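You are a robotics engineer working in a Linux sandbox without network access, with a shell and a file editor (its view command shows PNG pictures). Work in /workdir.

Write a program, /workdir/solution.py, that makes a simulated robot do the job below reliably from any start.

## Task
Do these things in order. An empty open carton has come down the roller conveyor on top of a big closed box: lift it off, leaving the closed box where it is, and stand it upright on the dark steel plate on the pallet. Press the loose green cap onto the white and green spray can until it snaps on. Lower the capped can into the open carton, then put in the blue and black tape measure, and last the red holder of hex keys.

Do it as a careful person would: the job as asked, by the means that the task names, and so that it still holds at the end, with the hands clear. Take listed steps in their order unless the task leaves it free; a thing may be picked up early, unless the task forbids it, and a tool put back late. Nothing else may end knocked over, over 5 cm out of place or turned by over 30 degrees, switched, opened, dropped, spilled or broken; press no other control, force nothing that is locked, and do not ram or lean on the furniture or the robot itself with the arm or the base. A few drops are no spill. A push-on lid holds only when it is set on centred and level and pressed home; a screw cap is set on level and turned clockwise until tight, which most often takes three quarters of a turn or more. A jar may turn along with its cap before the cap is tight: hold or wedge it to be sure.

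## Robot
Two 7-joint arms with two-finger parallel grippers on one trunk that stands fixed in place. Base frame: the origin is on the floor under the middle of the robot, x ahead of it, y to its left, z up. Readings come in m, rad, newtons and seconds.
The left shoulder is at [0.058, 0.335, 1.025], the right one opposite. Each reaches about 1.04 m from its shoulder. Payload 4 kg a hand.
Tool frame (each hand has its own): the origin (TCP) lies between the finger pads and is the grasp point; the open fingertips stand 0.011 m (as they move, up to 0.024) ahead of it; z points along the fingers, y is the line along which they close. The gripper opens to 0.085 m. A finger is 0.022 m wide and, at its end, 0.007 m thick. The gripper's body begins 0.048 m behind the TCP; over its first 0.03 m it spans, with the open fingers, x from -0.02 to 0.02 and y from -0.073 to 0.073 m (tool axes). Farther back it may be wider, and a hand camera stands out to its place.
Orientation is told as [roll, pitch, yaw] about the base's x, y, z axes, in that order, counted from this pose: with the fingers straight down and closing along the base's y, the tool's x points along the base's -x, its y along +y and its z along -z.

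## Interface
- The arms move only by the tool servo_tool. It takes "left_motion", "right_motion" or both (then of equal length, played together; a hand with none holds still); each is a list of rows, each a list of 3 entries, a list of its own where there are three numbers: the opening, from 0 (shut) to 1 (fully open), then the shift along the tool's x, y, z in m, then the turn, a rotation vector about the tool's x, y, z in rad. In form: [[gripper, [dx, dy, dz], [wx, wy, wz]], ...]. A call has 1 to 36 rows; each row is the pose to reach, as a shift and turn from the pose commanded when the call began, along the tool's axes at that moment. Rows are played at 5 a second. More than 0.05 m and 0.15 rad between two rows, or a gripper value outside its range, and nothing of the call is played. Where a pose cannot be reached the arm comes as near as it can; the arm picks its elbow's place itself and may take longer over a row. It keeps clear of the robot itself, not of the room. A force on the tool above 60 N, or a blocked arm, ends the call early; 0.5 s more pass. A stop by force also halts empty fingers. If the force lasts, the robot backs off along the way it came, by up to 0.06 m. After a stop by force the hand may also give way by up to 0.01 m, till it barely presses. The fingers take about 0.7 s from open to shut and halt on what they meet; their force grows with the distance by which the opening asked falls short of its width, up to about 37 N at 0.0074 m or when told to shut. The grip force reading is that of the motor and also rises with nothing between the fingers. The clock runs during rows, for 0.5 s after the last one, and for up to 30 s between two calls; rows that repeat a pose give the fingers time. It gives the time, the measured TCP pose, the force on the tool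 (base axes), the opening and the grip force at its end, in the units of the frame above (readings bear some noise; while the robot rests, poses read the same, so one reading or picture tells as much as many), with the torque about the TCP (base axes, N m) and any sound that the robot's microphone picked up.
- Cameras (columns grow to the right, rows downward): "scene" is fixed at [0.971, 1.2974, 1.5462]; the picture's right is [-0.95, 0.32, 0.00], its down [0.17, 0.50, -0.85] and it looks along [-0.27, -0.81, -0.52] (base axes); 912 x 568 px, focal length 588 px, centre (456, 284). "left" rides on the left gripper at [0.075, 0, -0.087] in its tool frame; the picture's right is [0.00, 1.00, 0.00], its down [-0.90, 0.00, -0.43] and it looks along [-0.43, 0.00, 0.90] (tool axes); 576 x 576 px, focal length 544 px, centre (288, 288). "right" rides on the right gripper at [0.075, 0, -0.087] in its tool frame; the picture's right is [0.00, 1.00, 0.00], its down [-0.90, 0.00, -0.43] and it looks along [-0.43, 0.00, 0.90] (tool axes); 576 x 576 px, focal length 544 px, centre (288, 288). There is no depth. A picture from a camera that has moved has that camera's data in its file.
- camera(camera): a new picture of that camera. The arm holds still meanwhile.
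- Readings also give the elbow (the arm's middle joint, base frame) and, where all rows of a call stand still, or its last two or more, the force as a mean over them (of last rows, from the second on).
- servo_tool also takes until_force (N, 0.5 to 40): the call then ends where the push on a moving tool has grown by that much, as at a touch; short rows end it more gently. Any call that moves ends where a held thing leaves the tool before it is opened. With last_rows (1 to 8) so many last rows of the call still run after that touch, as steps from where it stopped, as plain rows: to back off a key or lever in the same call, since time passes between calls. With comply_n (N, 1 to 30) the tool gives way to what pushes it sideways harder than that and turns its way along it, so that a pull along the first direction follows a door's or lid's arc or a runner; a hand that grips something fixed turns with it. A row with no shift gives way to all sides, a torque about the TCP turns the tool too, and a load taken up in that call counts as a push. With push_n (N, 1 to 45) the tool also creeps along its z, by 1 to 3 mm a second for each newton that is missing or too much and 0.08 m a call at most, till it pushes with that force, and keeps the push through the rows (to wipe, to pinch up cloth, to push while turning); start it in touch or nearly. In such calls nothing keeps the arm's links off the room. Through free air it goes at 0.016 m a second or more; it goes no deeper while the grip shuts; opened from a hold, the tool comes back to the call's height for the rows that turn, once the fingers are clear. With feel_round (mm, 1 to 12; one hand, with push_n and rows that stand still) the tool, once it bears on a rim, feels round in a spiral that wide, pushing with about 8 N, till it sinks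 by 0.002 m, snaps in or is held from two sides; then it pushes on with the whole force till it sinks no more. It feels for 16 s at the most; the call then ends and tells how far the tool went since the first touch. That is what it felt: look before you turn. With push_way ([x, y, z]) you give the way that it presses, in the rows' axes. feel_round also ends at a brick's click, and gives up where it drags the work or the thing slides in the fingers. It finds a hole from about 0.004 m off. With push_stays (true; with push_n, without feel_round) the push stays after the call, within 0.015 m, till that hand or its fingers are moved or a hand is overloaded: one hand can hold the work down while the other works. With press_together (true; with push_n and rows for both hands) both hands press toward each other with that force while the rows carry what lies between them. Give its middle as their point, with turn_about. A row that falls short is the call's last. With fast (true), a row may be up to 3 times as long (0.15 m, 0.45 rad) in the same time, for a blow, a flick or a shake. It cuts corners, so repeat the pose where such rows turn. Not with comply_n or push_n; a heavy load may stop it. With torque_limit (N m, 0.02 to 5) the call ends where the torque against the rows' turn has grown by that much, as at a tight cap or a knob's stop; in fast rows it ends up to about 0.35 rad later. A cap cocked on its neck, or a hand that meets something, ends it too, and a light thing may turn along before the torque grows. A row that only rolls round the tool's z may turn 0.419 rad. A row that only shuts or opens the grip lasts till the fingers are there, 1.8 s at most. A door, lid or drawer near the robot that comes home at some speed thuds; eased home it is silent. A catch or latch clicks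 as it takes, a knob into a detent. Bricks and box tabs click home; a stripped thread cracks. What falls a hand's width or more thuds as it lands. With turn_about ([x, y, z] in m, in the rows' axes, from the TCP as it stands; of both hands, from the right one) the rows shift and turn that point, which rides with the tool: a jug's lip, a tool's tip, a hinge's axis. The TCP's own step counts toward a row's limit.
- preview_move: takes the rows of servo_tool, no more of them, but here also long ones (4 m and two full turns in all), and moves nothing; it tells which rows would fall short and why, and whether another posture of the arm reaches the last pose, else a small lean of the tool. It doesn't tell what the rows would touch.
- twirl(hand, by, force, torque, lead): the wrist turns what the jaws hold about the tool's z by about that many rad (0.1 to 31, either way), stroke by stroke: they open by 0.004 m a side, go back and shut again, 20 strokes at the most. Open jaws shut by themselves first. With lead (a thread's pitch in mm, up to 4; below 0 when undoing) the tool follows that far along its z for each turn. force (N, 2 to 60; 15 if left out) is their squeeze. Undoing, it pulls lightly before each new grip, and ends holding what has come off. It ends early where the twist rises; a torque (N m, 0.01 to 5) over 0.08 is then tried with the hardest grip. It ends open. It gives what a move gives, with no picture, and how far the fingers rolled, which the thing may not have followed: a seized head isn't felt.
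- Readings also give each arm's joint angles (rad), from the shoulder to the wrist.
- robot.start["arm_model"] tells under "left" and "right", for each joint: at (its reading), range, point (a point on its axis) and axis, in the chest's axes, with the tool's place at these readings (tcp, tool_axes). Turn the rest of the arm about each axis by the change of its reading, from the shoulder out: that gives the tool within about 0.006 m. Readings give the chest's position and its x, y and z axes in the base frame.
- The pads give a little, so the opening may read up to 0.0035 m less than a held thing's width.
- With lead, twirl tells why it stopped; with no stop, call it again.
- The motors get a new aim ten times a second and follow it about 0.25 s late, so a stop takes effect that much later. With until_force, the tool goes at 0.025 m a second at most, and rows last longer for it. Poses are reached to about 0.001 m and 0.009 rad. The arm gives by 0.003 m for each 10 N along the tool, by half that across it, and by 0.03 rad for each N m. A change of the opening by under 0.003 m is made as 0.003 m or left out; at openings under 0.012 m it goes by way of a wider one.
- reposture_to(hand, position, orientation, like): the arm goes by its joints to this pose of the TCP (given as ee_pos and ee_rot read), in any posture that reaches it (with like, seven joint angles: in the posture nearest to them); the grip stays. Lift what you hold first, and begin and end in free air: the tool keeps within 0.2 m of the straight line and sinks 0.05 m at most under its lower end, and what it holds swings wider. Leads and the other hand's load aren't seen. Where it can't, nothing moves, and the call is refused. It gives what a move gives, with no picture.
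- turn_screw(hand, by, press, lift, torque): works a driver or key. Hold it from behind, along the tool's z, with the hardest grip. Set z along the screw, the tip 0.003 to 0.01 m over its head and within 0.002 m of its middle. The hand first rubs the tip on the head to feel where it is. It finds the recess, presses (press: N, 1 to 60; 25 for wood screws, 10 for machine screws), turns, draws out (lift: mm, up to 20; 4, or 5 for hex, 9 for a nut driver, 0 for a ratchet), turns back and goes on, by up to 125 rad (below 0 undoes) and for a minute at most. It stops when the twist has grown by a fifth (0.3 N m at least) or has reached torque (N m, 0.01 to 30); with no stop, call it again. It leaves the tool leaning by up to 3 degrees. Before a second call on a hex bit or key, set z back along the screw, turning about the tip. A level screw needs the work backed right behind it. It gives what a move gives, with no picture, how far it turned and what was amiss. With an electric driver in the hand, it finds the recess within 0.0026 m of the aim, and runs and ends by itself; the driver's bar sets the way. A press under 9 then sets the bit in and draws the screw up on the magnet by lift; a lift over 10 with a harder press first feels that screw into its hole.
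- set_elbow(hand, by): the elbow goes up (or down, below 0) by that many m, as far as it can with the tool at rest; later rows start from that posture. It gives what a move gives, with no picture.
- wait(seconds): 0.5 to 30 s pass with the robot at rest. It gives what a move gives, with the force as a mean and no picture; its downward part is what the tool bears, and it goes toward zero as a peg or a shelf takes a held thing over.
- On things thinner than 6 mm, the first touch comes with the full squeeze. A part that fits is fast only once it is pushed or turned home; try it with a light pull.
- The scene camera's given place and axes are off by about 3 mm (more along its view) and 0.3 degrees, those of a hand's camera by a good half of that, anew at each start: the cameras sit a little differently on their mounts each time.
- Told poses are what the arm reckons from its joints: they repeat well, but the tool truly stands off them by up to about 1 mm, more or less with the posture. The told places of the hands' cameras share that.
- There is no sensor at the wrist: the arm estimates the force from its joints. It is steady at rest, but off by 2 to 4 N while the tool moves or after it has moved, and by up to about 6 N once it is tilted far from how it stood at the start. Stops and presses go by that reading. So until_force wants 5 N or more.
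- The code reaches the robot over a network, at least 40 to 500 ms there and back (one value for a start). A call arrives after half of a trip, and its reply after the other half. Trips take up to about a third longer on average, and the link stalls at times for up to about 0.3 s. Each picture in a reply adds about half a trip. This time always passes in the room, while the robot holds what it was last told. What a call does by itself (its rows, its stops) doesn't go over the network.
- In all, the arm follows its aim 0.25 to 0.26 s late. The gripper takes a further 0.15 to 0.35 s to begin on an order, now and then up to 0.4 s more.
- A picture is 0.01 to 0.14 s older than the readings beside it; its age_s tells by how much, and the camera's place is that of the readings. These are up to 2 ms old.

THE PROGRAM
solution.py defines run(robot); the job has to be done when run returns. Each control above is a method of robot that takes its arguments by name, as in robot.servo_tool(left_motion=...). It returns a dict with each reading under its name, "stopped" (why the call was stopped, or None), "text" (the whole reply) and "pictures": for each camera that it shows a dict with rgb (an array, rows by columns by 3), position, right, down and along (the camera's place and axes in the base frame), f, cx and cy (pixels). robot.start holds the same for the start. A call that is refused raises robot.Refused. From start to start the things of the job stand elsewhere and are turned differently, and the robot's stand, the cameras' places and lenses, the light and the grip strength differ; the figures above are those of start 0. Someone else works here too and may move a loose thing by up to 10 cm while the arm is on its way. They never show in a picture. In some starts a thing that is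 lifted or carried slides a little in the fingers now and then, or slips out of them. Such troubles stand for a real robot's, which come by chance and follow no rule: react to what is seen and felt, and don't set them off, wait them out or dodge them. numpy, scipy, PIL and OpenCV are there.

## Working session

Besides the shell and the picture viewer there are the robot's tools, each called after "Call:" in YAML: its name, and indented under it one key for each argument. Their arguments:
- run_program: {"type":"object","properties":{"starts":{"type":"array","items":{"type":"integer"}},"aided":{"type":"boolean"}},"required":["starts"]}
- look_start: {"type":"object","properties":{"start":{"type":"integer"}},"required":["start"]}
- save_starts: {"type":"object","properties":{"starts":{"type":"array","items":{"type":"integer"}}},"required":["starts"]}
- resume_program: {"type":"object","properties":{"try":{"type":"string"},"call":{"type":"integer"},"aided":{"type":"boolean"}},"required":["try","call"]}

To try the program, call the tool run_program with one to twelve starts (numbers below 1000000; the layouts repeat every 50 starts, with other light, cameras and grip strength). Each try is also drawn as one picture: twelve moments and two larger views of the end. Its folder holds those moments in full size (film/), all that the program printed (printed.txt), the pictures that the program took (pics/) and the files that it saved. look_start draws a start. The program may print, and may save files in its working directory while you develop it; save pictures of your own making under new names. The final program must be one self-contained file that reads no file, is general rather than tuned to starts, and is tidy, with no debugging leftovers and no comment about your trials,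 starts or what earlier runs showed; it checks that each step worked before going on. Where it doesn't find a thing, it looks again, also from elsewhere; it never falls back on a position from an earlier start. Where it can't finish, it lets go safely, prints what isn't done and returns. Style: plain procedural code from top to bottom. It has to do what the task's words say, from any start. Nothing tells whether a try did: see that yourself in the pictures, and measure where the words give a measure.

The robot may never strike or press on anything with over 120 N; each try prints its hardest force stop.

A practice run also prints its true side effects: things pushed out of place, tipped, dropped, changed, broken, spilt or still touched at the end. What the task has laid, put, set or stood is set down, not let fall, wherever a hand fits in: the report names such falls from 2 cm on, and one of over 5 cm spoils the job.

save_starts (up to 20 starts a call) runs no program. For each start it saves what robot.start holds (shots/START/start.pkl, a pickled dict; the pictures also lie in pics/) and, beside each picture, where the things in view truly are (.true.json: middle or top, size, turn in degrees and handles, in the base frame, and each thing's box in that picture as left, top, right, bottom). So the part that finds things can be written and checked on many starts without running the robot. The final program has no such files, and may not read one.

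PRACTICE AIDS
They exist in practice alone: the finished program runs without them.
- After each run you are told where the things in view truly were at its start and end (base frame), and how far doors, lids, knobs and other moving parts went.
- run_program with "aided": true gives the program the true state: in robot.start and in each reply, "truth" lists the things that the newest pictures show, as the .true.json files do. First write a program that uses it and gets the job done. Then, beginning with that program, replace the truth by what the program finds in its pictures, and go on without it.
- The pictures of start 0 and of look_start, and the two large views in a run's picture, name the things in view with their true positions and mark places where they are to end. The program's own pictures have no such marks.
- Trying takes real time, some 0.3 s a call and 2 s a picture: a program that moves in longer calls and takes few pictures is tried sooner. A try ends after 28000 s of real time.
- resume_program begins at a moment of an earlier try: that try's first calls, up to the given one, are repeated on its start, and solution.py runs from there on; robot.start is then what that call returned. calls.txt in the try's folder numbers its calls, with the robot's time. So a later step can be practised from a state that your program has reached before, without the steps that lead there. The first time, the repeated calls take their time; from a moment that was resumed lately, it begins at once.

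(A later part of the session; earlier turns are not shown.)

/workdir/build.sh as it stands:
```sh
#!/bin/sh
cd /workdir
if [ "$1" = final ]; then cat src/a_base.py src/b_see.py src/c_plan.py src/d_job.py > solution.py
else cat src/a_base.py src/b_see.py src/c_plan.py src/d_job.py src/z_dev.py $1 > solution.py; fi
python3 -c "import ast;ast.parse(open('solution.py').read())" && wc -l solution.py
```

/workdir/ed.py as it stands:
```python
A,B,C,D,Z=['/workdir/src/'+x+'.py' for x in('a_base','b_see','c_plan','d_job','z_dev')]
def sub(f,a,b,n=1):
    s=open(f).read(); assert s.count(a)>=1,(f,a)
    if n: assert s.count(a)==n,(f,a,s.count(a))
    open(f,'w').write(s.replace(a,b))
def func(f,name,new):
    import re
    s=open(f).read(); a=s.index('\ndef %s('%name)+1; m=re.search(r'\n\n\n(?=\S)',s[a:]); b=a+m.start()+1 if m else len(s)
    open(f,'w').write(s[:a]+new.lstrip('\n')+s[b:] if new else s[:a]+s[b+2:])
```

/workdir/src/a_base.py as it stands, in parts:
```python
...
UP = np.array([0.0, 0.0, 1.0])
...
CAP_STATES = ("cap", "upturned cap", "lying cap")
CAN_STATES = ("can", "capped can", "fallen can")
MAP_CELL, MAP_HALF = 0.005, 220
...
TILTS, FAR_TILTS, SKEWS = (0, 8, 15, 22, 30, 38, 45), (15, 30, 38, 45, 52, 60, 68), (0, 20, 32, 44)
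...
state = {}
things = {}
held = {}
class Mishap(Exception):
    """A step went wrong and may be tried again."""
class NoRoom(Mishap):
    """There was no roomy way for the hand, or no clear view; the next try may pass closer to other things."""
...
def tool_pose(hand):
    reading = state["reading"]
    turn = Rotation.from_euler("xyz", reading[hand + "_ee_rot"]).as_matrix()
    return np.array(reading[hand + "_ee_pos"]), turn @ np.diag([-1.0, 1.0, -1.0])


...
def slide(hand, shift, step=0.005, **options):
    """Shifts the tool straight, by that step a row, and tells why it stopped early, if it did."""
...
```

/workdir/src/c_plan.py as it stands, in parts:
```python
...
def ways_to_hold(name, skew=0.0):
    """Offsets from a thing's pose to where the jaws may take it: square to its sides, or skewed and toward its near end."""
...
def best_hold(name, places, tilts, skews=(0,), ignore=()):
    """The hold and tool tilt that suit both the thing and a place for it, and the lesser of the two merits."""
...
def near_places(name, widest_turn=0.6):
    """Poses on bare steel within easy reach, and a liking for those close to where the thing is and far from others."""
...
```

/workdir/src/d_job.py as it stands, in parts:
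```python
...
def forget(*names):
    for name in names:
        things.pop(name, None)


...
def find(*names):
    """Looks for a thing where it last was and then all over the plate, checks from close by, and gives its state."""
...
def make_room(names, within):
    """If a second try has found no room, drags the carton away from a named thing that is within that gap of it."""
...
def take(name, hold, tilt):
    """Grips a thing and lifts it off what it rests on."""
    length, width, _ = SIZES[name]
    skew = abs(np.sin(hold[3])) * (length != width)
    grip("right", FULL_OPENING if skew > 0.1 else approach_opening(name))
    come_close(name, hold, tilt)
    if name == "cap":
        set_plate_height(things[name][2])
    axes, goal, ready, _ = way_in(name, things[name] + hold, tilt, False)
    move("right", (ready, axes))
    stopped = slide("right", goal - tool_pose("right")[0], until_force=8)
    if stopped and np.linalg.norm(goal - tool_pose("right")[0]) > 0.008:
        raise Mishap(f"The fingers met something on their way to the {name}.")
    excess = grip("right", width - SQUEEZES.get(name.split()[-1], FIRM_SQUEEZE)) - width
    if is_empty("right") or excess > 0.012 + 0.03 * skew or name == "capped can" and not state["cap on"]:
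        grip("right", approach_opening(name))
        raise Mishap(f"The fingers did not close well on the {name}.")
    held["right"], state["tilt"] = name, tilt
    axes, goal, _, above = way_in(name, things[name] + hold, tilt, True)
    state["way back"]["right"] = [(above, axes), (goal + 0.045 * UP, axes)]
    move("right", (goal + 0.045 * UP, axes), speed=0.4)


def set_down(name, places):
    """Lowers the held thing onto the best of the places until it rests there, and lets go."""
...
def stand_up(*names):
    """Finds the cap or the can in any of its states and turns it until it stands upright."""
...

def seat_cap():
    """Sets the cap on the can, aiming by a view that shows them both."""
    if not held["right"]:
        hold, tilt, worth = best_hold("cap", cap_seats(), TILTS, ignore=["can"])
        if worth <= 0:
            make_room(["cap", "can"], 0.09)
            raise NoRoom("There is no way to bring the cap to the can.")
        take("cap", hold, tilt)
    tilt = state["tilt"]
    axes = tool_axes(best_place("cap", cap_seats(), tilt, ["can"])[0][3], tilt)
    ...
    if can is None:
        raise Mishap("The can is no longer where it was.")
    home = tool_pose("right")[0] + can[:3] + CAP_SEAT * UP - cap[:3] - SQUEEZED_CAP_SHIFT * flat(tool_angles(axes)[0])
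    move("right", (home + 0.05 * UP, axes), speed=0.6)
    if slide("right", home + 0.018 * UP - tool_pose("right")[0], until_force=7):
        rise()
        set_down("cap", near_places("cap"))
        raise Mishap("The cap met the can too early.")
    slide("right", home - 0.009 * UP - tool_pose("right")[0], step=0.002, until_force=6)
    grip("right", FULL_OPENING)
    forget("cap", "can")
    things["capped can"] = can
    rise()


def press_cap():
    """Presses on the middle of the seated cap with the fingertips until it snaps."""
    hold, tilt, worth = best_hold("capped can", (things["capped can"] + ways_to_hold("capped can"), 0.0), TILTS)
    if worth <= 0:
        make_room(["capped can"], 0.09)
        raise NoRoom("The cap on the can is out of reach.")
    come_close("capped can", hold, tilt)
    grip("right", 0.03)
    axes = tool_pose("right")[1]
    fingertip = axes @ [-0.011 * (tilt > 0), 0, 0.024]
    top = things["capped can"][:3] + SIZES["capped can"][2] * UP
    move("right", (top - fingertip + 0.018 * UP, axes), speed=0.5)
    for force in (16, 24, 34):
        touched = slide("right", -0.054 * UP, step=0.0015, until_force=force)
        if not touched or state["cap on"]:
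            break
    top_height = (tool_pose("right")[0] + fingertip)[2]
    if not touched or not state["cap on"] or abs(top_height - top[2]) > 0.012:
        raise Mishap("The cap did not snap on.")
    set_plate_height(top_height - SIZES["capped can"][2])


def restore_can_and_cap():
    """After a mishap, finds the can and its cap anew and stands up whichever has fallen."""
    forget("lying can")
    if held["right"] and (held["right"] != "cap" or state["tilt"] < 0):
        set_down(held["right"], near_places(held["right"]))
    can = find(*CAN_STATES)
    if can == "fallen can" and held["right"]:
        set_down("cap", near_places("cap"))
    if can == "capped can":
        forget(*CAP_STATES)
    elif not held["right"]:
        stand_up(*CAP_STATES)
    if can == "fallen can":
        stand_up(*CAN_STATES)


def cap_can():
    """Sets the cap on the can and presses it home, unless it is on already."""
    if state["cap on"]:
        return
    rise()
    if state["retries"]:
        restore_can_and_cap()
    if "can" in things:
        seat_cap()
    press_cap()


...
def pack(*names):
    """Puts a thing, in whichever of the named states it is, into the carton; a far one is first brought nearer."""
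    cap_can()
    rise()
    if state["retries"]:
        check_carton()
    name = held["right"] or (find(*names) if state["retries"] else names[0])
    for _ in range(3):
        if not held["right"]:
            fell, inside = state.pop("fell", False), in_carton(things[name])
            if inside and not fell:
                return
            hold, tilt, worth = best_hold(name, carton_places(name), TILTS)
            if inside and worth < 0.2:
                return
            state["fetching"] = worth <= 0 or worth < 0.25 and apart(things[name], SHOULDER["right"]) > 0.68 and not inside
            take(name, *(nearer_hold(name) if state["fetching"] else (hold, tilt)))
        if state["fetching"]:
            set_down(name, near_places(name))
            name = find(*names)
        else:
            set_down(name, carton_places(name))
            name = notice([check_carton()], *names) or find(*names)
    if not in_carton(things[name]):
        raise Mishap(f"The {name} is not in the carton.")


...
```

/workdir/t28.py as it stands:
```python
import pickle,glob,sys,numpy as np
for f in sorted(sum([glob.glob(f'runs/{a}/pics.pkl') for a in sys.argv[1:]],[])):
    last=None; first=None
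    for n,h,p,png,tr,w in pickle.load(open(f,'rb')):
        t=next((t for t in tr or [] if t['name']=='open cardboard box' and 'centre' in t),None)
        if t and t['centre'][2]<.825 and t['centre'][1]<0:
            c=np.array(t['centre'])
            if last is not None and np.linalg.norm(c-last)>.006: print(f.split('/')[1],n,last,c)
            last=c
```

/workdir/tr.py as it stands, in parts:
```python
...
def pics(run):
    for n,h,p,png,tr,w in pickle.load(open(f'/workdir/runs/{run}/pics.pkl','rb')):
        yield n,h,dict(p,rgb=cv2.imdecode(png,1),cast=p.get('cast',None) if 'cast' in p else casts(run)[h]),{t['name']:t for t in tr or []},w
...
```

```bash
cd /workdir && python3 - <<'E'
from ed import *
sub(D,'''raise Mishap(f"The {name} is not in the carton.")''','''raise NoRoom(f"The {name} is not in the carton.")''')
E
./build.sh
```

```text
1374 solution.py
```

Call:
run_program:
  starts: [104,108,95,75,90,109,110,111,112,113,114,115]
  aided: true

```text
start 104: the program ran to its end; ended at 324 s after 146 calls; force stops 0; side effects: none; picture: runs/046_start104/film.png
truly, at the start (base frame, m): open cardboard box middle [0.364, 0.84, 0.93], turned -90.0 degrees; steel plate top [1.14, -0.35, 0.728], turned -90.0 degrees; chain lube can middle [0.598, -0.154, 0.809], turned -11.0 degrees; tape measure middle [0.724, -0.151, 0.761], turned -15.0 degrees; hex key set middle [0.884, -0.205, 0.742], turned -164.0 degrees; cardboard box middle [0.367, 0.842, 0.695], turned -90.0 degrees
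truly, at the end (base frame, m): open cardboard box middle [0.763, -0.495, 0.818], turned 89.0 degrees; steel plate top [1.14, -0.35, 0.728], turned -90.0 degrees; chain lube can middle [0.701, -0.428, 0.815], turned -27.0 degrees; tape measure middle [0.781, -0.519, 0.767], turned 0.0 degrees; hex key set middle [0.721, -0.563, 0.748], turned 180.0 degrees; cardboard box middle [0.367, 0.842, 0.695], turned -90.0 degrees; lid middle [0.701, -0.428, 0.887], turned -121.0 degrees
All done.

start 108: the program ran to its end; ended at 327 s after 152 calls; force stops 0; side effects: none; picture: runs/046_start108/film.png
truly, at the start (base frame, m): open cardboard box middle [0.922, 0.478, 0.93], turned -135.0 degrees; steel plate top [0.63, -0.912, 0.728], turned -135.0 degrees; chain lube can middle [0.401, -0.374, 0.809], turned -83.0 degrees; tape measure middle [0.602, -0.402, 0.761], turned -35.0 degrees; hex key set middle [0.446, -0.617, 0.742], turned 85.0 degrees; cardboard box middle [0.926, 0.477, 0.695], turned -135.0 degrees
truly, at the end (base frame, m): open cardboard box middle [0.295, -0.888, 0.818], turned 69.0 degrees; steel plate top [0.63, -0.912, 0.728], turned -135.0 degrees; chain lube can middle [0.286, -0.794, 0.815], turned -148.0 degrees; tape measure middle [0.243, -0.908, 0.767], turned -66.0 degrees; hex key set middle [0.317, -0.889, 0.748], turned 69.0 degrees; cardboard box middle [0.926, 0.477, 0.695], turned -135.0 degrees; lid middle [0.286, -0.794, 0.887], turned 146.0 degrees
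The tape slipped out of the right hand.
All done.

start 95: the program ran to its end; ended at 302 s after 125 calls; force stops 0; side effects: none; picture: runs/046_start95/film.png
truly, at the start (base frame, m): open cardboard box middle [0.922, 0.478, 0.93], turned -135.0 degrees; steel plate top [0.63, -0.912, 0.728], turned -135.0 degrees; chain lube can middle [0.501, -0.518, 0.809], turned -166.0 degrees; tape measure middle [0.711, -0.354, 0.761], turned 37.0 degrees; hex key set middle [0.757, -0.549, 0.742], turned 0.0 degrees; cardboard box middle [0.926, 0.477, 0.695], turned -135.0 degrees
truly, at the end (base frame, m): open cardboard box middle [0.387, -0.764, 0.818], turned 169.0 degrees; steel plate top [0.63, -0.912, 0.728], turned -135.0 degrees; chain lube can middle [0.318, -0.71, 0.815], turned 154.0 degrees; tape measure middle [0.434, -0.74, 0.767], turned -56.0 degrees; hex key set middle [0.388, -0.791, 0.748], turned -11.0 degrees; cardboard box middle [0.926, 0.477, 0.695], turned -135.0 degrees; lid middle [0.318, -0.71, 0.887], turned 159.0 degrees
All done.

start 75: the program ran to its end; ended at 301 s after 145 calls; force stops 0; side effects: none; picture: runs/046_start75/film.png
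truly, at the start (base frame, m): open cardboard box middle [0.922, 0.478, 0.93], turned -135.0 degrees; steel plate top [0.629, -0.912, 0.728], turned -135.0 degrees; chain lube can middle [0.6, -0.462, 0.809], turned 38.0 degrees; tape measure middle [0.771, -0.487, 0.761], turned -54.0 degrees; hex key set middle [0.422, -0.431, 0.742], turned 93.0 degrees; cardboard box middle [0.926, 0.477, 0.695], turned -135.0 degrees
truly, at the end (base frame, m): open cardboard box middle [0.322, -0.819, 0.818], turned 89.0 degrees; steel plate top [0.629, -0.912, 0.728], turned -135.0 degrees; chain lube can middle [0.368, -0.739, 0.815], turned 7.0 degrees; tape measure middle [0.336, -0.88, 0.767], turned -135.0 degrees; hex key set middle [0.301, -0.808, 0.748], turned 90.0 degrees; cardboard box middle [0.926, 0.477, 0.695], turned -135.0 degrees; lid middle [0.368, -0.739, 0.887], turned 165.0 degrees
The tape slipped out of the right hand.
All done.

start 90: the program ran to its end; ended at 364 s after 167 calls; force stops 0; side effects: none; picture: runs/046_start90/film.png
truly, at the start (base frame, m): open cardboard box middle [0.364, 0.99, 0.93], turned -90.0 degrees; chain lube can middle [0.835, 0.113, 0.809], turned -69.0 degrees; tape measure middle [0.815, 0.264, 0.761], turned -149.0 degrees; hex key set middle [0.791, -0.113, 0.742], turned -38.0 degrees; cardboard box middle [0.367, 0.992, 0.695], turned -90.0 degrees
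truly, at the end (base frame, m): open cardboard box middle [0.751, -0.455, 0.818], turned 89.0 degrees; steel plate top [1.14, -0.2, 0.728], turned -90.0 degrees; chain lube can middle [0.797, -0.54, 0.815], turned -145.0 degrees; tape measure middle [0.818, -0.357, 0.767], turned -135.0 degrees; hex key set middle [0.73, -0.493, 0.748], turned -90.0 degrees; cardboard box middle [0.367, 0.992, 0.695], turned -90.0 degrees; lid middle [0.797, -0.54, 0.887], turned -169.0 degrees
The cap slipped out of the right hand.
The tape slipped out of the right hand.
All done.

start 109: the program ran to its end; ended at 280 s after 126 calls; force stops 0; side effects: none; picture: runs/046_start109/film.png
truly, at the start (base frame, m): open cardboard box middle [0.922, 0.407, 0.93], turned -135.0 degrees; steel plate top [0.63, -0.983, 0.728], turned -135.0 degrees; chain lube can middle [0.477, -0.469, 0.809], turned -93.0 degrees; tape measure middle [0.68, -0.383, 0.761], turned 59.0 degrees; hex key set middle [0.633, -0.623, 0.742], turned -4.0 degrees; cardboard box middle [0.926, 0.407, 0.695], turned -135.0 degrees
truly, at the end (base frame, m): open cardboard box middle [0.343, -0.802, 0.818], turned 129.0 degrees; steel plate top [0.63, -0.983, 0.728], turned -135.0 degrees; chain lube can middle [0.255, -0.775, 0.815], turned -174.0 degrees; tape measure middle [0.337, -0.861, 0.767], turned -6.0 degrees; hex key set middle [0.348, -0.782, 0.748], turned -51.0 degrees; cardboard box middle [0.926, 0.407, 0.695], turned -135.0 degrees; lid middle [0.255, -0.775, 0.887], turned 129.0 degrees
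All done.

start 110: the program ran to its end; ended at 278 s after 126 calls; force stops 0; side effects: none; picture: runs/046_start110/film.png
truly, at the start (base frame, m): open cardboard box middle [0.922, 0.478, 0.93], turned -135.0 degrees; steel plate top [0.63, -0.912, 0.728], turned -135.0 degrees; chain lube can middle [0.533, -0.411, 0.809], turned 10.0 degrees; tape measure middle [0.71, -0.526, 0.761], turned 167.0 degrees; hex key set middle [0.659, -0.353, 0.742], turned -135.0 degrees; cardboard box middle [0.926, 0.477, 0.695], turned -135.0 degrees
truly, at the end (base frame, m): open cardboard box middle [0.322, -0.806, 0.818], turned 109.0 degrees; steel plate top [0.63, -0.912, 0.728], turned -135.0 degrees; chain lube can middle [0.339, -0.718, 0.815], turned 0.0 degrees; tape measure middle [0.366, -0.846, 0.767], turned 65.0 degrees; hex key set middle [0.291, -0.811, 0.748], turned 109.0 degrees; cardboard box middle [0.926, 0.477, 0.695], turned -135.0 degrees; lid middle [0.339, -0.718, 0.887], turned -175.0 degrees
All done.

start 111: the program ran to its end; ended at 296 s after 127 calls; force stops 0; side effects: none; picture: runs/046_start111/film.png
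truly, at the start (base frame, m): open cardboard box middle [0.922, 0.478, 0.93], turned -135.0 degrees; steel plate top [0.63, -0.912, 0.728], turned -135.0 degrees; chain lube can middle [0.559, -0.435, 0.809], turned 125.0 degrees; tape measure middle [0.746, -0.459, 0.761], turned 98.0 degrees; hex key set middle [0.601, -0.568, 0.742], turned 140.0 degrees; cardboard box middle [0.926, 0.477, 0.695], turned -135.0 degrees
truly, at the end (base frame, m): open cardboard box middle [0.358, -0.799, 0.818], turned 99.0 degrees; steel plate top [0.63, -0.912, 0.728], turned -135.0 degrees; chain lube can middle [0.386, -0.711, 0.815], turned 105.0 degrees; tape measure middle [0.379, -0.865, 0.767], turned 54.0 degrees; hex key set middle [0.338, -0.796, 0.748], turned 99.0 degrees; cardboard box middle [0.926, 0.477, 0.695], turned -135.0 degrees; lid middle [0.386, -0.711, 0.887], turned 176.0 degrees
All done.

start 112: the program ran to its end; ended at 319 s after 145 calls; force stops 0; side effects: none; picture: runs/046_start112/film.png
truly, at the start (base frame, m): open cardboard box middle [0.887, 0.443, 0.93], turned -135.0 degrees; steel plate top [0.594, -0.947, 0.728], turned -135.0 degrees; chain lube can middle [0.651, -0.524, 0.809], turned 103.0 degrees; tape measure middle [0.637, -0.361, 0.761], turned -90.0 degrees; hex key set middle [0.499, -0.658, 0.742], turned 106.0 degrees; cardboard box middle [0.89, 0.442, 0.695], turned -135.0 degrees
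truly, at the end (base frame, m): open cardboard box middle [0.288, -0.821, 0.818], turned 109.0 degrees; steel plate top [0.594, -0.947, 0.728], turned -135.0 degrees; chain lube can middle [0.304, -0.732, 0.815], turned 93.0 degrees; tape measure middle [0.335, -0.843, 0.767], turned -116.0 degrees; hex key set middle [0.264, -0.824, 0.752], turned 109.0 degrees; cardboard box middle [0.89, 0.442, 0.695], turned -135.0 degrees; lid middle [0.304, -0.732, 0.887], turned -155.0 degrees
The key holder slipped out of the right hand.
All done.

start 113: the program ran to its end; ended at 284 s after 130 calls; force stops 0; side effects: none; picture: runs/046_start113/film.png
truly, at the start (base frame, m): open cardboard box middle [0.887, 0.443, 0.93], turned -135.0 degrees; steel plate top [0.594, -0.947, 0.728], turned -135.0 degrees; chain lube can middle [0.312, -0.455, 0.809], turned -46.0 degrees; tape measure middle [0.393, -0.421, 0.761], turned -59.0 degrees; hex key set middle [0.635, -0.602, 0.742], turned -8.0 degrees; cardboard box middle [0.89, 0.442, 0.695], turned -135.0 degrees
truly, at the end (base frame, m): open cardboard box middle [0.339, -0.803, 0.818], turned 89.0 degrees; steel plate top [0.594, -0.947, 0.728], turned -135.0 degrees; chain lube can middle [0.386, -0.722, 0.815], turned -61.0 degrees; tape measure middle [0.313, -0.865, 0.767], turned -1.0 degrees; hex key set middle [0.303, -0.79, 0.748], turned -46.0 degrees; cardboard box middle [0.89, 0.442, 0.695], turned -135.0 degrees; lid middle [0.386, -0.722, 0.887], turned 179.0 degrees
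All done.

start 114: the program ran to its end; ended at 284 s after 126 calls; force stops 0; side effects: none; picture: runs/046_start114/film.png
truly, at the start (base frame, m): open cardboard box middle [0.922, 0.478, 0.93], turned -135.0 degrees; steel plate top [0.63, -0.912, 0.728], turned -135.0 degrees; chain lube can middle [0.493, -0.45, 0.809], turned 120.0 degrees; tape measure middle [0.649, -0.512, 0.761], turned -165.0 degrees; hex key set middle [0.738, -0.57, 0.742], turned 90.0 degrees; cardboard box middle [0.926, 0.477, 0.695], turned -135.0 degrees
truly, at the end (base frame, m): open cardboard box middle [0.327, -0.816, 0.818], turned 109.0 degrees; steel plate top [0.63, -0.912, 0.728], turned -135.0 degrees; chain lube can middle [0.344, -0.728, 0.815], turned 110.0 degrees; tape measure middle [0.374, -0.847, 0.767], turned 64.0 degrees; hex key set middle [0.303, -0.845, 0.748], turned 109.0 degrees; cardboard box middle [0.926, 0.478, 0.695], turned -135.0 degrees; lid middle [0.344, -0.728, 0.887], turned -174.0 degrees
All done.

start 115: the program ran to its end; ended at 298 s after 145 calls; force stops 0; side effects: none; picture: runs/046_start115/film.png
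truly, at the start (base frame, m): open cardboard box middle [0.314, 0.89, 0.93], turned -90.0 degrees; steel plate top [1.09, -0.3, 0.728], turned -90.0 degrees; chain lube can middle [0.538, -0.158, 0.809], turned 70.0 degrees; tape measure middle [0.759, -0.108, 0.761], turned 0.0 degrees; hex key set middle [0.881, -0.15, 0.742], turned -91.0 degrees; cardboard box middle [0.317, 0.892, 0.695], turned -90.0 degrees
truly, at the end (base frame, m): open cardboard box middle [0.703, -0.478, 0.818], turned 89.0 degrees; steel plate top [1.09, -0.3, 0.728], turned -90.0 degrees; chain lube can middle [0.643, -0.412, 0.815], turned 54.0 degrees; tape measure middle [0.747, -0.472, 0.767], turned 44.0 degrees; hex key set middle [0.668, -0.533, 0.748], turned 179.0 degrees; cardboard box middle [0.317, 0.892, 0.695], turned -90.0 degrees; lid middle [0.643, -0.412, 0.887], turned -136.0 degrees
All done.
```

```bash
cd /workdir && python3 - <<'E'
import re,glob,numpy as np
rows=[]
for f in sorted(glob.glob('runs/0[34][0-9]*/log.txt')):
    if f<'runs/037': continue
    L=[l for l in open(f) if 'PIC' not in l]
    for i,l in enumerate(L):
        if 'refit can ' in l and i+4<len(L) and 'servo r 1 ' in L[i+4] and 'w0.08' in L[i+4]:
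            z=float(re.search(r'\[(.*?)\]',L[i+3])[1].split()[2]); m=re.search(r'servo r (\d+)',L[i+3]); s=re.search(r'stopped in row (\d+)',L[i+3])
            rows.append((f.split('/')[1],z,int(m[1]),int(s[1]) if s else None))
print(len(rows),[r for r in rows if r[3] is None]); import collections; print(collections.Counter(r[2]-r[3] for r in rows if r[3]))
print(collections.Counter(r[1] for r in rows))
# can set-down heights
for f in sorted(glob.glob('runs/04[56]*/log.txt')):
    t=open(f).read().split('STEP pack capped')[-1].split('STEP pack tape')[0]
    m=re.findall(r'servo r 33 \[(.*?)\] (w\S+)',t); print(f.split('/')[1][1:].replace('_start',':'),[(x[0].split()[2],x[1]) for x in m],end=' ')
E
```

```text
59 [('037_start66', 0.885, 14, None), ('046_start90', 0.893, 14, None)]
Counter({0: 30, 1: 13, 2: 9, 3: 5})
Counter({0.888: 10, 0.887: 10, 0.889: 9, 0.885: 6, 0.886: 5, 0.884: 5, 0.892: 4, 0.89: 4, 0.883: 2, 0.893: 2, 0.881: 1, 0.895: 1})
45:100 [('0.889', 'w0.0647/36')] 45:101 [('0.889', 'w0.0661/33')] 45:102 [('0.889', 'w0.0656/41')] 45:103 [('0.889', 'w0.0659/44')] 45:104 [('0.895', 'w0.0652/38')] 45:105 [('0.889', 'w0.0660/43')] 45:106 [('0.89', 'w0.0651/30')] 45:107 [('0.889', 'w0.0648/20')] 45:108 [] 45:97 [('0.89', 'w0.0648/27')] 45:98 [('0.889', 'w0.0651/42')] 45:99 [('0.889', 'w0.0651/33')] 46:104 [('0.893', 'w0.0652/23')] 46:108 [('0.889', 'w0.0651/21')] 46:109 [('0.889', 'w0.0661/24')] 46:110 [('0.89', 'w0.0652/16')] 46:111 [('0.89', 'w0.0651/13')] 46:112 [('0.89', 'w0.0656/40')] 46:113 [('0.89', 'w0.0660/26')] 46:114 [('0.889', 'w0.0652/20')] 46:115 [('0.891', 'w0.0660/23')] 46:75 [('0.89', 'w0.0651/14')] 46:90 [('0.902', 'w0.0648/13')] 46:95 [('0.89', 'w0.0647/24')] 
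```

```bash
cd /workdir && python3 - <<'E'
from ed import *
sub(D,'''    slide("right", home - 0.009 * UP - tool_pose("right")[0], step=0.002, until_force=6)
''','''    if not slide("right", home - 0.018 * UP - tool_pose("right")[0], step=0.002, until_force=6):
        raise Mishap("The cap did not meet the can.")
''')
E
./build.sh; python3 t28.py '04[256]*' | tail
```

```text
1375 solution.py
045_start100 75 [ 0.346 -0.797  0.818] [ 0.356 -0.783  0.818]
045_start104 157 [ 0.756 -0.519  0.818] [ 0.736 -0.477  0.818]
045_start104 164 [ 0.736 -0.477  0.818] [ 0.738 -0.485  0.818]
```

Call:
run_program:
  starts: [116,117,118,119,120,121,122,123,124,125,126,127]
  aided: true

```text
start 116: the program ran to its end; ended at 402 s after 224 calls; force stops 0; side effects: none; picture: runs/047_start116/film.png
truly, at the start (base frame, m): open cardboard box middle [0.264, 0.94, 0.93], turned -90.0 degrees; steel plate top [1.04, -0.25, 0.728], turned -90.0 degrees; chain lube can middle [0.626, -0.04, 0.809], turned -1.0 degrees; tape measure middle [0.812, 0.053, 0.761], turned -30.0 degrees; hex key set middle [0.802, 0.162, 0.742], turned 72.0 degrees; cardboard box middle [0.267, 0.942, 0.695], turned -90.0 degrees
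truly, at the end (base frame, m): open cardboard box middle [0.654, -0.427, 0.818], turned 89.0 degrees; steel plate top [1.04, -0.25, 0.728], turned -90.0 degrees; chain lube can middle [0.622, -0.127, 0.809], turned -1.0 degrees; tape measure middle [0.812, 0.053, 0.761], turned -30.0 degrees; hex key set middle [0.802, 0.162, 0.742], turned 72.0 degrees; cardboard box middle [0.267, 0.942, 0.695], turned -90.0 degrees
The capped can slipped out of the right hand.
The cap did not snap on.
The cap did not snap on.
The cap did not snap on.
The cap did not snap on.
The cap did not snap on.
The cap did not snap on.
The cap did not snap on.
The cap did not snap on.
The cap did not snap on.
Not done: packing the can, packing the tape measure, packing the hex keys

start 117: the program ran to its end; ended at 283 s after 127 calls; force stops 0; side effects: none; picture: runs/047_start117/film.png
truly, at the start (base frame, m): open cardboard box middle [0.264, 0.99, 0.93], turned -90.0 degrees; steel plate top [1.04, -0.2, 0.728], turned -90.0 degrees; chain lube can middle [0.623, 0.036, 0.809], turned -21.0 degrees; tape measure middle [0.762, 0.024, 0.761], turned -8.0 degrees; hex key set middle [0.74, -0.07, 0.742], turned -151.0 degrees; cardboard box middle [0.267, 0.992, 0.695], turned -90.0 degrees
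truly, at the end (base frame, m): open cardboard box middle [0.654, -0.44, 0.818], turned 89.0 degrees; steel plate top [1.04, -0.2, 0.728], turned -90.0 degrees; chain lube can middle [0.59, -0.376, 0.815], turned -52.0 degrees; tape measure middle [0.677, -0.524, 0.767], turned -45.0 degrees; hex key set middle [0.672, -0.406, 0.748], turned -91.0 degrees; cardboard box middle [0.267, 0.992, 0.695], turned -90.0 degrees; lid middle [0.59, -0.376, 0.887], turned -136.0 degrees
All done.

start 118: the program ran to its end; ended at 282 s after 125 calls; force stops 0; side effects: none; picture: runs/047_start118/film.png
truly, at the start (base frame, m): open cardboard box middle [0.922, 0.478, 0.93], turned -135.0 degrees; steel plate top [0.63, -0.912, 0.728], turned -135.0 degrees; chain lube can middle [0.431, -0.467, 0.809], turned -141.0 degrees; tape measure middle [0.541, -0.453, 0.761], turned 30.0 degrees; hex key set middle [0.743, -0.45, 0.742], turned -69.0 degrees; cardboard box middle [0.926, 0.477, 0.695], turned -135.0 degrees
truly, at the end (base frame, m): open cardboard box middle [0.326, -0.808, 0.818], turned 90.0 degrees; steel plate top [0.63, -0.912, 0.728], turned -135.0 degrees; chain lube can middle [0.372, -0.725, 0.815], turned -171.0 degrees; tape measure middle [0.303, -0.871, 0.767], turned 0.0 degrees; hex key set middle [0.285, -0.794, 0.748], turned -46.0 degrees; cardboard box middle [0.926, 0.477, 0.695], turned -135.0 degrees; lid middle [0.372, -0.725, 0.887], turned 165.0 degrees
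All done.

start 119: the program ran to its end; ended at 281 s after 128 calls; force stops 0; side effects: none; picture: runs/047_start119/film.png
truly, at the start (base frame, m): open cardboard box middle [0.264, 0.94, 0.93], turned -90.0 degrees; steel plate top [1.04, -0.25, 0.728], turned -90.0 degrees; chain lube can middle [0.566, -0.15, 0.809], turned -9.0 degrees; tape measure middle [0.656, -0.02, 0.761], turned 33.0 degrees; hex key set middle [0.695, -0.134, 0.742], turned 148.0 degrees; cardboard box middle [0.267, 0.942, 0.695], turned -90.0 degrees
truly, at the end (base frame, m): open cardboard box middle [0.646, -0.468, 0.818], turned 89.0 degrees; steel plate top [1.04, -0.25, 0.728], turned -90.0 degrees; chain lube can middle [0.601, -0.387, 0.815], turned -70.0 degrees; tape measure middle [0.616, -0.523, 0.767], turned -46.0 degrees; hex key set middle [0.665, -0.472, 0.748], turned 89.0 degrees; cardboard box middle [0.267, 0.942, 0.695], turned -90.0 degrees; lid middle [0.601, -0.387, 0.887], turned 179.0 degrees
All done.

start 120: the program ran to its end; ended at 265 s after 126 calls; force stops 0; side effects: none; picture: runs/047_start120/film.png
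truly, at the start (base frame, m): open cardboard box middle [0.922, 0.478, 0.93], turned -135.0 degrees; steel plate top [0.63, -0.912, 0.728], turned -135.0 degrees; chain lube can middle [0.545, -0.503, 0.809], turned -70.0 degrees; tape measure middle [0.68, -0.423, 0.761], turned -122.0 degrees; hex key set middle [0.792, -0.506, 0.742], turned -155.0 degrees; cardboard box middle [0.926, 0.477, 0.695], turned -135.0 degrees
truly, at the end (base frame, m): open cardboard box middle [0.322, -0.806, 0.818], turned 109.0 degrees; steel plate top [0.63, -0.912, 0.728], turned -135.0 degrees; chain lube can middle [0.335, -0.713, 0.815], turned -80.0 degrees; tape measure middle [0.292, -0.798, 0.767], turned 110.0 degrees; hex key set middle [0.387, -0.865, 0.748], turned 154.0 degrees; cardboard box middle [0.926, 0.478, 0.695], turned -135.0 degrees; lid middle [0.335, -0.713, 0.887], turned -174.0 degrees
All done.

start 121: the program ran to its end; ended at 417 s after 204 calls; force stops 0; side effects: none; picture: runs/047_start121/film.png
truly, at the start (base frame, m): open cardboard box middle [0.922, 0.478, 0.93], turned -135.0 degrees; steel plate top [0.63, -0.912, 0.728], turned -135.0 degrees; chain lube can middle [0.574, -0.52, 0.809], turned 82.0 degrees; tape measure middle [0.736, -0.356, 0.761], turned 44.0 degrees; hex key set middle [0.772, -0.544, 0.742], turned -36.0 degrees; cardboard box middle [0.926, 0.477, 0.695], turned -135.0 degrees
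truly, at the end (base frame, m): open cardboard box middle [0.355, -0.791, 0.818], turned 119.0 degrees; steel plate top [0.63, -0.912, 0.728], turned -135.0 degrees; chain lube can middle [0.35, -0.704, 0.815], turned 80.0 degrees; tape measure middle [0.397, -0.841, 0.767], turned -107.0 degrees; hex key set middle [0.328, -0.814, 0.748], turned 28.0 degrees; cardboard box middle [0.926, 0.477, 0.695], turned -135.0 degrees; lid middle [0.35, -0.704, 0.887], turned -160.0 degrees
The cap slipped out of the right hand.
The tape slipped out of the right hand.
The tape slipped out of the right hand.
The key holder slipped out of the right hand.
All done.

start 122: the program ran to its end; ended at 285 s after 126 calls; force stops 0; side effects: none; picture: runs/047_start122/film.png
truly, at the start (base frame, m): open cardboard box middle [0.922, 0.478, 0.93], turned -135.0 degrees; steel plate top [0.63, -0.912, 0.728], turned -135.0 degrees; chain lube can middle [0.443, -0.353, 0.809], turned -167.0 degrees; tape measure middle [0.713, -0.497, 0.761], turned -77.0 degrees; hex key set middle [0.535, -0.479, 0.742], turned 20.0 degrees; cardboard box middle [0.926, 0.477, 0.695], turned -135.0 degrees
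truly, at the end (base frame, m): open cardboard box middle [0.324, -0.809, 0.818], turned 109.0 degrees; steel plate top [0.63, -0.912, 0.728], turned -135.0 degrees; chain lube can middle [0.339, -0.72, 0.815], turned 167.0 degrees; tape measure middle [0.365, -0.855, 0.767], turned -115.0 degrees; hex key set middle [0.296, -0.802, 0.748], turned -71.0 degrees; cardboard box middle [0.926, 0.477, 0.695], turned -135.0 degrees; lid middle [0.339, -0.72, 0.887], turned -174.0 degrees
All done.

start 123: the program ran to its end; ended at 293 s after 129 calls; force stops 0; side effects: none; picture: runs/047_start123/film.png
truly, at the start (base frame, m): open cardboard box middle [0.922, 0.478, 0.93], turned -135.0 degrees; steel plate top [0.629, -0.912, 0.728], turned -135.0 degrees; chain lube can middle [0.405, -0.508, 0.809], turned -44.0 degrees; tape measure middle [0.731, -0.509, 0.761], turned 171.0 degrees; hex key set middle [0.617, -0.508, 0.742], turned -128.0 degrees; cardboard box middle [0.926, 0.477, 0.695], turned -135.0 degrees
truly, at the end (base frame, m): open cardboard box middle [0.354, -0.784, 0.818], turned 179.0 degrees; steel plate top [0.629, -0.912, 0.728], turned -135.0 degrees; chain lube can middle [0.438, -0.741, 0.815], turned -59.0 degrees; tape measure middle [0.308, -0.763, 0.767], turned 45.0 degrees; hex key set middle [0.381, -0.815, 0.748], turned -180.0 degrees; cardboard box middle [0.926, 0.477, 0.695], turned -135.0 degrees; lid middle [0.438, -0.741, 0.887], turned 166.0 degrees
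All done.

start 124: the program ran to its end; ended at 359 s after 163 calls; force stops 0; side effects: none; picture: runs/047_start124/film.png
truly, at the start (base frame, m): open cardboard box middle [0.922, 0.478, 0.93], turned -135.0 degrees; steel plate top [0.63, -0.912, 0.728], turned -135.0 degrees; chain lube can middle [0.373, -0.505, 0.809], turned -7.0 degrees; tape measure middle [0.731, -0.521, 0.761], turned 51.0 degrees; hex key set middle [0.456, -0.624, 0.742], turned 45.0 degrees; cardboard box middle [0.926, 0.477, 0.695], turned -135.0 degrees
truly, at the end (base frame, m): open cardboard box middle [0.294, -0.887, 0.818], turned 69.0 degrees; steel plate top [0.63, -0.912, 0.728], turned -135.0 degrees; chain lube can middle [0.277, -0.791, 0.815], turned -42.0 degrees; tape measure middle [0.263, -0.944, 0.767], turned -66.0 degrees; hex key set middle [0.32, -0.88, 0.748], turned -111.0 degrees; cardboard box middle [0.925, 0.477, 0.695], turned -135.0 degrees; lid middle [0.277, -0.791, 0.887], turned 144.0 degrees
The carton slipped out of the right hand.
The tape slipped out of the right hand.
All done.

start 125: the program ran to its end; ended at 275 s after 125 calls; force stops 0; side effects: none; picture: runs/047_start125/film.png
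truly, at the start (base frame, m): open cardboard box middle [0.922, 0.478, 0.93], turned -135.0 degrees; steel plate top [0.63, -0.912, 0.728], turned -135.0 degrees; chain lube can middle [0.6, -0.462, 0.809], turned 38.0 degrees; tape measure middle [0.771, -0.487, 0.761], turned -54.0 degrees; hex key set middle [0.422, -0.431, 0.742], turned 93.0 degrees; cardboard box middle [0.926, 0.477, 0.695], turned -135.0 degrees
truly, at the end (base frame, m): open cardboard box middle [0.324, -0.816, 0.818], turned 89.0 degrees; steel plate top [0.63, -0.912, 0.728], turned -135.0 degrees; chain lube can middle [0.37, -0.734, 0.815], turned 8.0 degrees; tape measure middle [0.327, -0.88, 0.767], turned -1.0 degrees; hex key set middle [0.285, -0.802, 0.748], turned 135.0 degrees; cardboard box middle [0.926, 0.477, 0.695], turned -135.0 degrees; lid middle [0.37, -0.734, 0.887], turned 167.0 degrees
All done.

start 126: the program ran to its end; ended at 329 s after 163 calls; force stops 0; side effects: none; picture: runs/047_start126/film.png
truly, at the start (base frame, m): open cardboard box middle [0.264, 0.99, 0.93], turned -90.0 degrees; steel plate top [1.04, -0.2, 0.728], turned -90.0 degrees; chain lube can middle [0.549, -0.042, 0.809], turned 112.0 degrees; tape measure middle [0.739, 0.075, 0.761], turned 48.0 degrees; hex key set middle [0.64, -0.083, 0.742], turned 78.0 degrees; cardboard box middle [0.267, 0.992, 0.695], turned -90.0 degrees
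truly, at the end (base frame, m): open cardboard box middle [0.652, -0.426, 0.818], turned 89.0 degrees; steel plate top [1.04, -0.2, 0.728], turned -90.0 degrees; chain lube can middle [0.592, -0.359, 0.815], turned 79.0 degrees; tape measure middle [0.667, -0.513, 0.767], turned -45.0 degrees; hex key set middle [0.675, -0.404, 0.748], turned 89.0 degrees; cardboard box middle [0.267, 0.992, 0.695], turned -90.0 degrees; lid middle [0.592, -0.359, 0.887], turned -105.0 degrees
The cap slipped out of the right hand.
The capped can slipped out of the right hand.
All done.

start 127: the program ran to its end; ended at 267 s after 125 calls; force stops 0; side effects: none; picture: runs/047_start127/film.png
truly, at the start (base frame, m): open cardboard box middle [0.922, 0.478, 0.93], turned -135.0 degrees; chain lube can middle [0.51, -0.375, 0.809], turned -48.0 degrees; tape measure middle [0.501, -0.487, 0.761], turned 41.0 degrees; hex key set middle [0.619, -0.42, 0.742], turned 142.0 degrees; cardboard box middle [0.926, 0.477, 0.695], turned -135.0 degrees
truly, at the end (base frame, m): open cardboard box middle [0.325, -0.813, 0.818], turned 89.0 degrees; steel plate top [0.629, -0.912, 0.728], turned -135.0 degrees; chain lube can middle [0.37, -0.732, 0.815], turned -93.0 degrees; tape measure middle [0.296, -0.874, 0.767], turned -1.0 degrees; hex key set middle [0.284, -0.798, 0.748], turned 134.0 degrees; cardboard box middle [0.926, 0.477, 0.695], turned -135.0 degrees; lid middle [0.37, -0.732, 0.887], turned 162.0 degrees
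All done.
```

```bash
cd /workdir && sed -e 's/  */ /g' runs/047_start116/log.txt | awk '$1>=150 && $1<=225' | cut -c1-130 | sed -e 's/servo //' -e 's/q \[[^]]*\]//' | head -64; python3 - <<'E'
from tr import *
for n,h,p,T,w in pics('047_start116'):
    if n>66 and n<100: print(n,[(T[k]['centre'],T[k].get('tilt')) for k in('chain lube can','lid') if k in T],end=' | ')
E
```

```text
 151.0 #76 r 2 [ 0.629 -0.041 0.977] w0.0851/0 F [-2. 2. 2.]  
 151.0 #77 PIC right
 151.0 refit capped can 0.73 [ 0.628 -0.04 0.727 0. ] err [ 2.3 -0.4 -0.9] yaw 0 tilt 0
 152.2 #78 r 1 [ 0.629 -0.04 0.96 ] w0.0851/0 F [-2. 0. 2.]  
 152.2 #79 PIC right
 152.2 refit capped can 0.72 [ 0.628 -0.041 0.727 0. ] err [ 2.3 -0.6 -0.9] yaw 0 tilt 0
 153.4 #80 r 1 [ 0.628 -0.041 0.958] w0.0851/0 F [-2. 2. 1.]  
 156.9 #81 r 15 [ 0.628 -0.04 0.882] w0.0851/0 F [1. 2. 1.]  
 159.0 #82 r 1 [ 0.629 -0.04 0.883] w0.0659/20 F [0. 3. 1.]  
 160.1 #83 r 3 [ 0.628 -0.041 0.927] w0.0659/20 F [-0. 2. -3.]  
 162.0 #84 r 17 [ 0.62 -0.122 1.014] w0.0592/0 F [-1. 2. 2.]  pop stopped in row 6 (right 
 163.6 #85 wait r 0 [ 0.62 -0.122 1.014] w0.0592/0 F [-1. 2. 2.]  
 163.6 MISHAP The capped can slipped out of the right hand.
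 164.9 #86 r 1 [ 0.62 -0.122 1.014] w0.0851/0 F [-1. 2. 2.]  
 166.7 #87 repos r 0 [ 0.604 -0.128 1.167] w0.0851/0 F [0. 2. 1.]  
 166.7 #88 PIC right
 166.7 detect can 0.11 [ 0.776 -0.004 0.727 0. ] err [155.7 121.2 -0.9] yaw 0 tilt 0
 166.7 detect capped can 0.41 [ 0.605 -0.14 0.727 0. ] err [-15.4 -15.2 -0.9] yaw 0 tilt 0
 169.2 #89 repos r 0 [ 0.584 -0.148 1.143] w0.0851/0 F [2. 2. 1.]  
 169.2 #90 PIC right
 169.2 detect can 0.07 [ 0.762 -0.001 0.727 0. ] err [141.9 124.1 -0.9] yaw 0 tilt 0
 169.2 detect capped can 0.42 [ 0.604 -0.141 0.727 0. ] err [-16.1 -16.2 -0.9] yaw 0 tilt 0
 169.2 hold capped can [0. 0. 0. 0.262] tilt 0 worth 1.00
 171.8 #91 r 4 [ 0.605 -0.141 0.978] w0.0851/0 F [-2. 2. 3.]  
 171.8 #92 PIC right
 171.8 refit capped can 0.45 [ 0.612 -0.139 0.727 0. ] err [ -8.3 -13.9 -0.9] yaw 0 tilt 0
 172.9 #93 r 1 [ 0.611 -0.139 0.959] w0.0851/0 F [1. 4. 3.]  
 172.9 #94 PIC right
 172.9 refit capped can 0.47 [ 0.61 -0.137 0.727 0. ] err [ -9.9 -11.6 -0.9] yaw 0 tilt 0
 174.7 #95 r 1 [ 0.611 -0.139 0.958] w0.0301/0 F [0. 4. 3.]  
 175.4 #96 r 1 [ 0.611 -0.136 0.945] w0.0301/0 F [-1. 2. 3.]  
 179.6 #97 r 36 [ 0.613 -0.133 0.936] w0.0288/1 F [-1. 2. 5.]  stopped in row 18 (right hand
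 183.3 #98 r 36 [ 0.617 -0.129 0.935] w0.0288/1 F [-1. 2. 5.]  stopped in row 16 (right han
 188.4 #99 r 36 [ 0.624 -0.124 0.932] w0.0285/0 F [-2. 3. 6.]  stopped in row 23 (right han
 188.4 MISHAP The cap did not snap on.
 189.4 #100 r 2 [ 0.624 -0.124 0.975] w0.0288/0 F [-0. 2. 1.]  
 190.9 #101 r 1 [ 0.624 -0.124 0.975] w0.0851/0 F [-0. 2. 1.]  
 192.8 #102 repos r 0 [ 0.594 -0.142 1.167] w0.0851/0 F [-0. 2. 2.]  
 192.8 #103 PIC right
 192.8 detect can 0.10 [ 0.772 -0.001 0.727 0. ] err [151.9 124.2 -0.9] yaw 0 tilt 0
 192.8 detect capped can 0.52 [ 0.612 -0.132 0.727 0. ] err [-7.9 -7.3 -0.9] yaw 0 tilt 0
 194.7 #104 repos r 0 [ 0.591 -0.14 1.143] w0.0851/0 F [-1. 4. 2.]  
 194.7 #105 PIC right
 194.7 detect can 0.08 [ 0.761 -0.002 0.727 0. ] err [141.5 122.6 -0.9] yaw 0 tilt 0
 194.7 detect capped can 0.53 [ 0.612 -0.132 0.727 0. ] err [-7.8 -7.4 -0.9] yaw 0 tilt 0
 194.7 hold capped can [0. 0. 0. 0.262] tilt 8 worth 1.00
 197.2 #106 r 4 [ 0.603 -0.135 0.977] w0.0851/0 F [-0. 3. -0.]  
 197.2 #107 PIC right
 197.2 refit capped can 0.54 [ 0.612 -0.132 0.727 0. ] err [-7.6 -7. -0.9] yaw 0 tilt 0
 198.2 #108 r 1 [ 0.602 -0.135 0.96 ] w0.0851/0 F [1. 4. 1.]  
 198.2 #109 PIC right
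 198.2 refit capped can 0.54 [ 0.612 -0.132 0.727 0. ] err [-7.8 -6.5 -0.9] yaw 0 tilt 0
 200.2 #110 r 1 [ 0.603 -0.134 0.96 ] w0.0304/0 F [-0. 3. 2.]  
 201.1 #111 r 2 [ 0.62 -0.13 0.946] w0.0304/0 F [-1. 2. 1.]  
 205.8 #112 r 36 [ 0.62 -0.128 0.931] w0.0288/0 F [-1. 2. 4.]  stopped in row 21 (right hand)
 209.4 #113 r 36 [ 0.622 -0.128 0.93 ] w0.0275/0 F [-3. 2. 6.]  stopped in row 16 (right hand
 213.8 #114 r 36 [ 0.624 -0.127 0.93 ] w0.0288/0 F [-4. 2. 7.]  stopped in row 19 (right hand
 213.8 MISHAP The cap did not snap on.
 214.7 #115 r 2 [ 0.624 -0.128 0.975] w0.0288/0 F [-1. 2. 2.]  
 216.4 #116 r 1 [ 0.624 -0.128 0.975] w0.0851/0 F [-1. 1. 2.]  
 218.1 #117 repos r 0 [ 0.596 -0.137 1.167] w0.0851/0 F [-0. 1. 2.]  
 218.1 #118 PIC right
 218.1 detect can 0.12 [0.772 0. 0.727 0. ] err [151.2 125.4 -0.9] yaw 0 tilt 0
 218.1 detect capped can 0.53 [ 0.612 -0.132 0.727 0. ] err [-8.8 -7.1 -0.9] yaw 0 tilt 0
68 [([0.626, -0.04, 0.809], 0), ([0.626, -0.04, 0.882], 0)] | 70 [([0.626, -0.04, 0.809], 0), ([0.626, -0.04, 0.882], 0)] | 77 [([0.626, -0.04, 0.809], 0), ([0.626, -0.04, 0.881], 0)] | 79 [([0.626, -0.04, 0.809], 0), ([0.626, -0.04, 0.881], 0)] | 88 [([0.62, -0.125, 0.809], 0), ([0.604, -0.137, 0.88], 29)] | 90 [([0.62, -0.125, 0.809], 0), ([0.604, -0.137, 0.88], 29)] | 92 [([0.62, -0.125, 0.809], 0), ([0.604, -0.137, 0.88], 29)] | 94 [([0.62, -0.125, 0.809], 0), ([0.604, -0.137, 0.88], 29)] | 
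```

```bash
cd /workdir && python3 - <<'E'
from ed import *
sub(A,'CAN_STATES = ("can", "capped can", "fallen can")','CAN_STATES = ("can", "fallen can")')
sub(D,'''def press_cap():
    """Presses on the middle of the seated cap with the fingertips until it snaps."""
    hold, tilt, worth = best_hold("capped can", (things["capped can"] + ways_to_hold("capped can"), 0.0), TILTS)
    if worth <= 0:
        make_room(["capped can"], 0.09)
        raise NoRoom("The cap on the can is out of reach.")
''','''def hold_on_can():
    """The hold and tool tilt for working on the cap that sits on the can."""
    hold, tilt, worth = best_hold("capped can", (things["capped can"] + ways_to_hold("capped can"), 0.0), TILTS)
    if worth <= 0:
        make_room(["capped can"], 0.09)
        raise NoRoom("The cap on the can is out of reach.")
    return hold, tilt


def press_cap():
    """Presses on the middle of the seated cap with the fingertips until it snaps."""
    hold, tilt = hold_on_can()
''')
func(D,'restore_can_and_cap','''
def restore_can_and_cap():
    """After a mishap, finds the can and its cap anew, takes a loose cap off the can and stands up whichever has fallen."""
    forget("lying can")
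    if held["right"] and (held["right"] != "cap" or state["tilt"] < 0):
        set_down(held["right"], near_places(held["right"]))
    can = find(*CAN_STATES) if held["right"] else find(*CAN_STATES, "capped can")
    if can == "capped can":
        forget(*CAP_STATES)
        take(can, *hold_on_can())
        things["can"], things["cap"], held["right"] = things[can].copy(), things.pop(can), "cap"
    if can != "can" and held["right"]:
        set_down("cap", near_places("cap"))
    if not held["right"]:
        stand_up(*CAP_STATES)
    if can == "fallen can":
        stand_up(*CAN_STATES)
''')
sub(D,'''    if "can" in things:
        seat_cap()
''','''    seat_cap()
''')
sub(D,'''    skew = abs(np.sin(hold[3])) * (length != width)
''','''    skew, cap_was_on = abs(np.sin(hold[3])) * (length != width), state["cap on"]
''')
sub(D,'''or name == "capped can" and not state["cap on"]:''','''or cap_was_on and not state["cap on"]:''')
E
python3 mkres.py 047_start116 90 'carton,capped can,tape,key holder' 'attempt(again,pack,"capped can","lying can")' 'state["cap on"]=False' >/dev/null; ./build.sh z_st.py
```

```text
1397 solution.py
```

Call:
resume_program:
  try: "runs/047_start116"
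  call: 86
  aided: true

```text
start 116: the program ran to its end; ended at 278 s after 70 calls; force stops 0; side effects: none; picture: runs/048_start116/film.png
truly, at the start (base frame, m): open cardboard box middle [0.264, 0.94, 0.93], turned -90.0 degrees; steel plate top [1.04, -0.25, 0.728], turned -90.0 degrees; chain lube can middle [0.626, -0.04, 0.809], turned -1.0 degrees; tape measure middle [0.812, 0.053, 0.761], turned -30.0 degrees; hex key set middle [0.802, 0.162, 0.742], turned 72.0 degrees; cardboard box middle [0.267, 0.942, 0.695], turned -90.0 degrees
truly, at the end (base frame, m): open cardboard box middle [0.654, -0.427, 0.818], turned 89.0 degrees; steel plate top [1.04, -0.25, 0.728], turned -90.0 degrees; chain lube can middle [0.593, -0.363, 0.815], turned -16.0 degrees; tape measure middle [0.812, 0.053, 0.761], turned -30.0 degrees; hex key set middle [0.802, 0.162, 0.742], turned 72.0 degrees; cardboard box middle [0.267, 0.942, 0.695], turned -90.0 degrees; lid middle [0.593, -0.363, 0.887], turned -74.0 degrees
resumed
True
```

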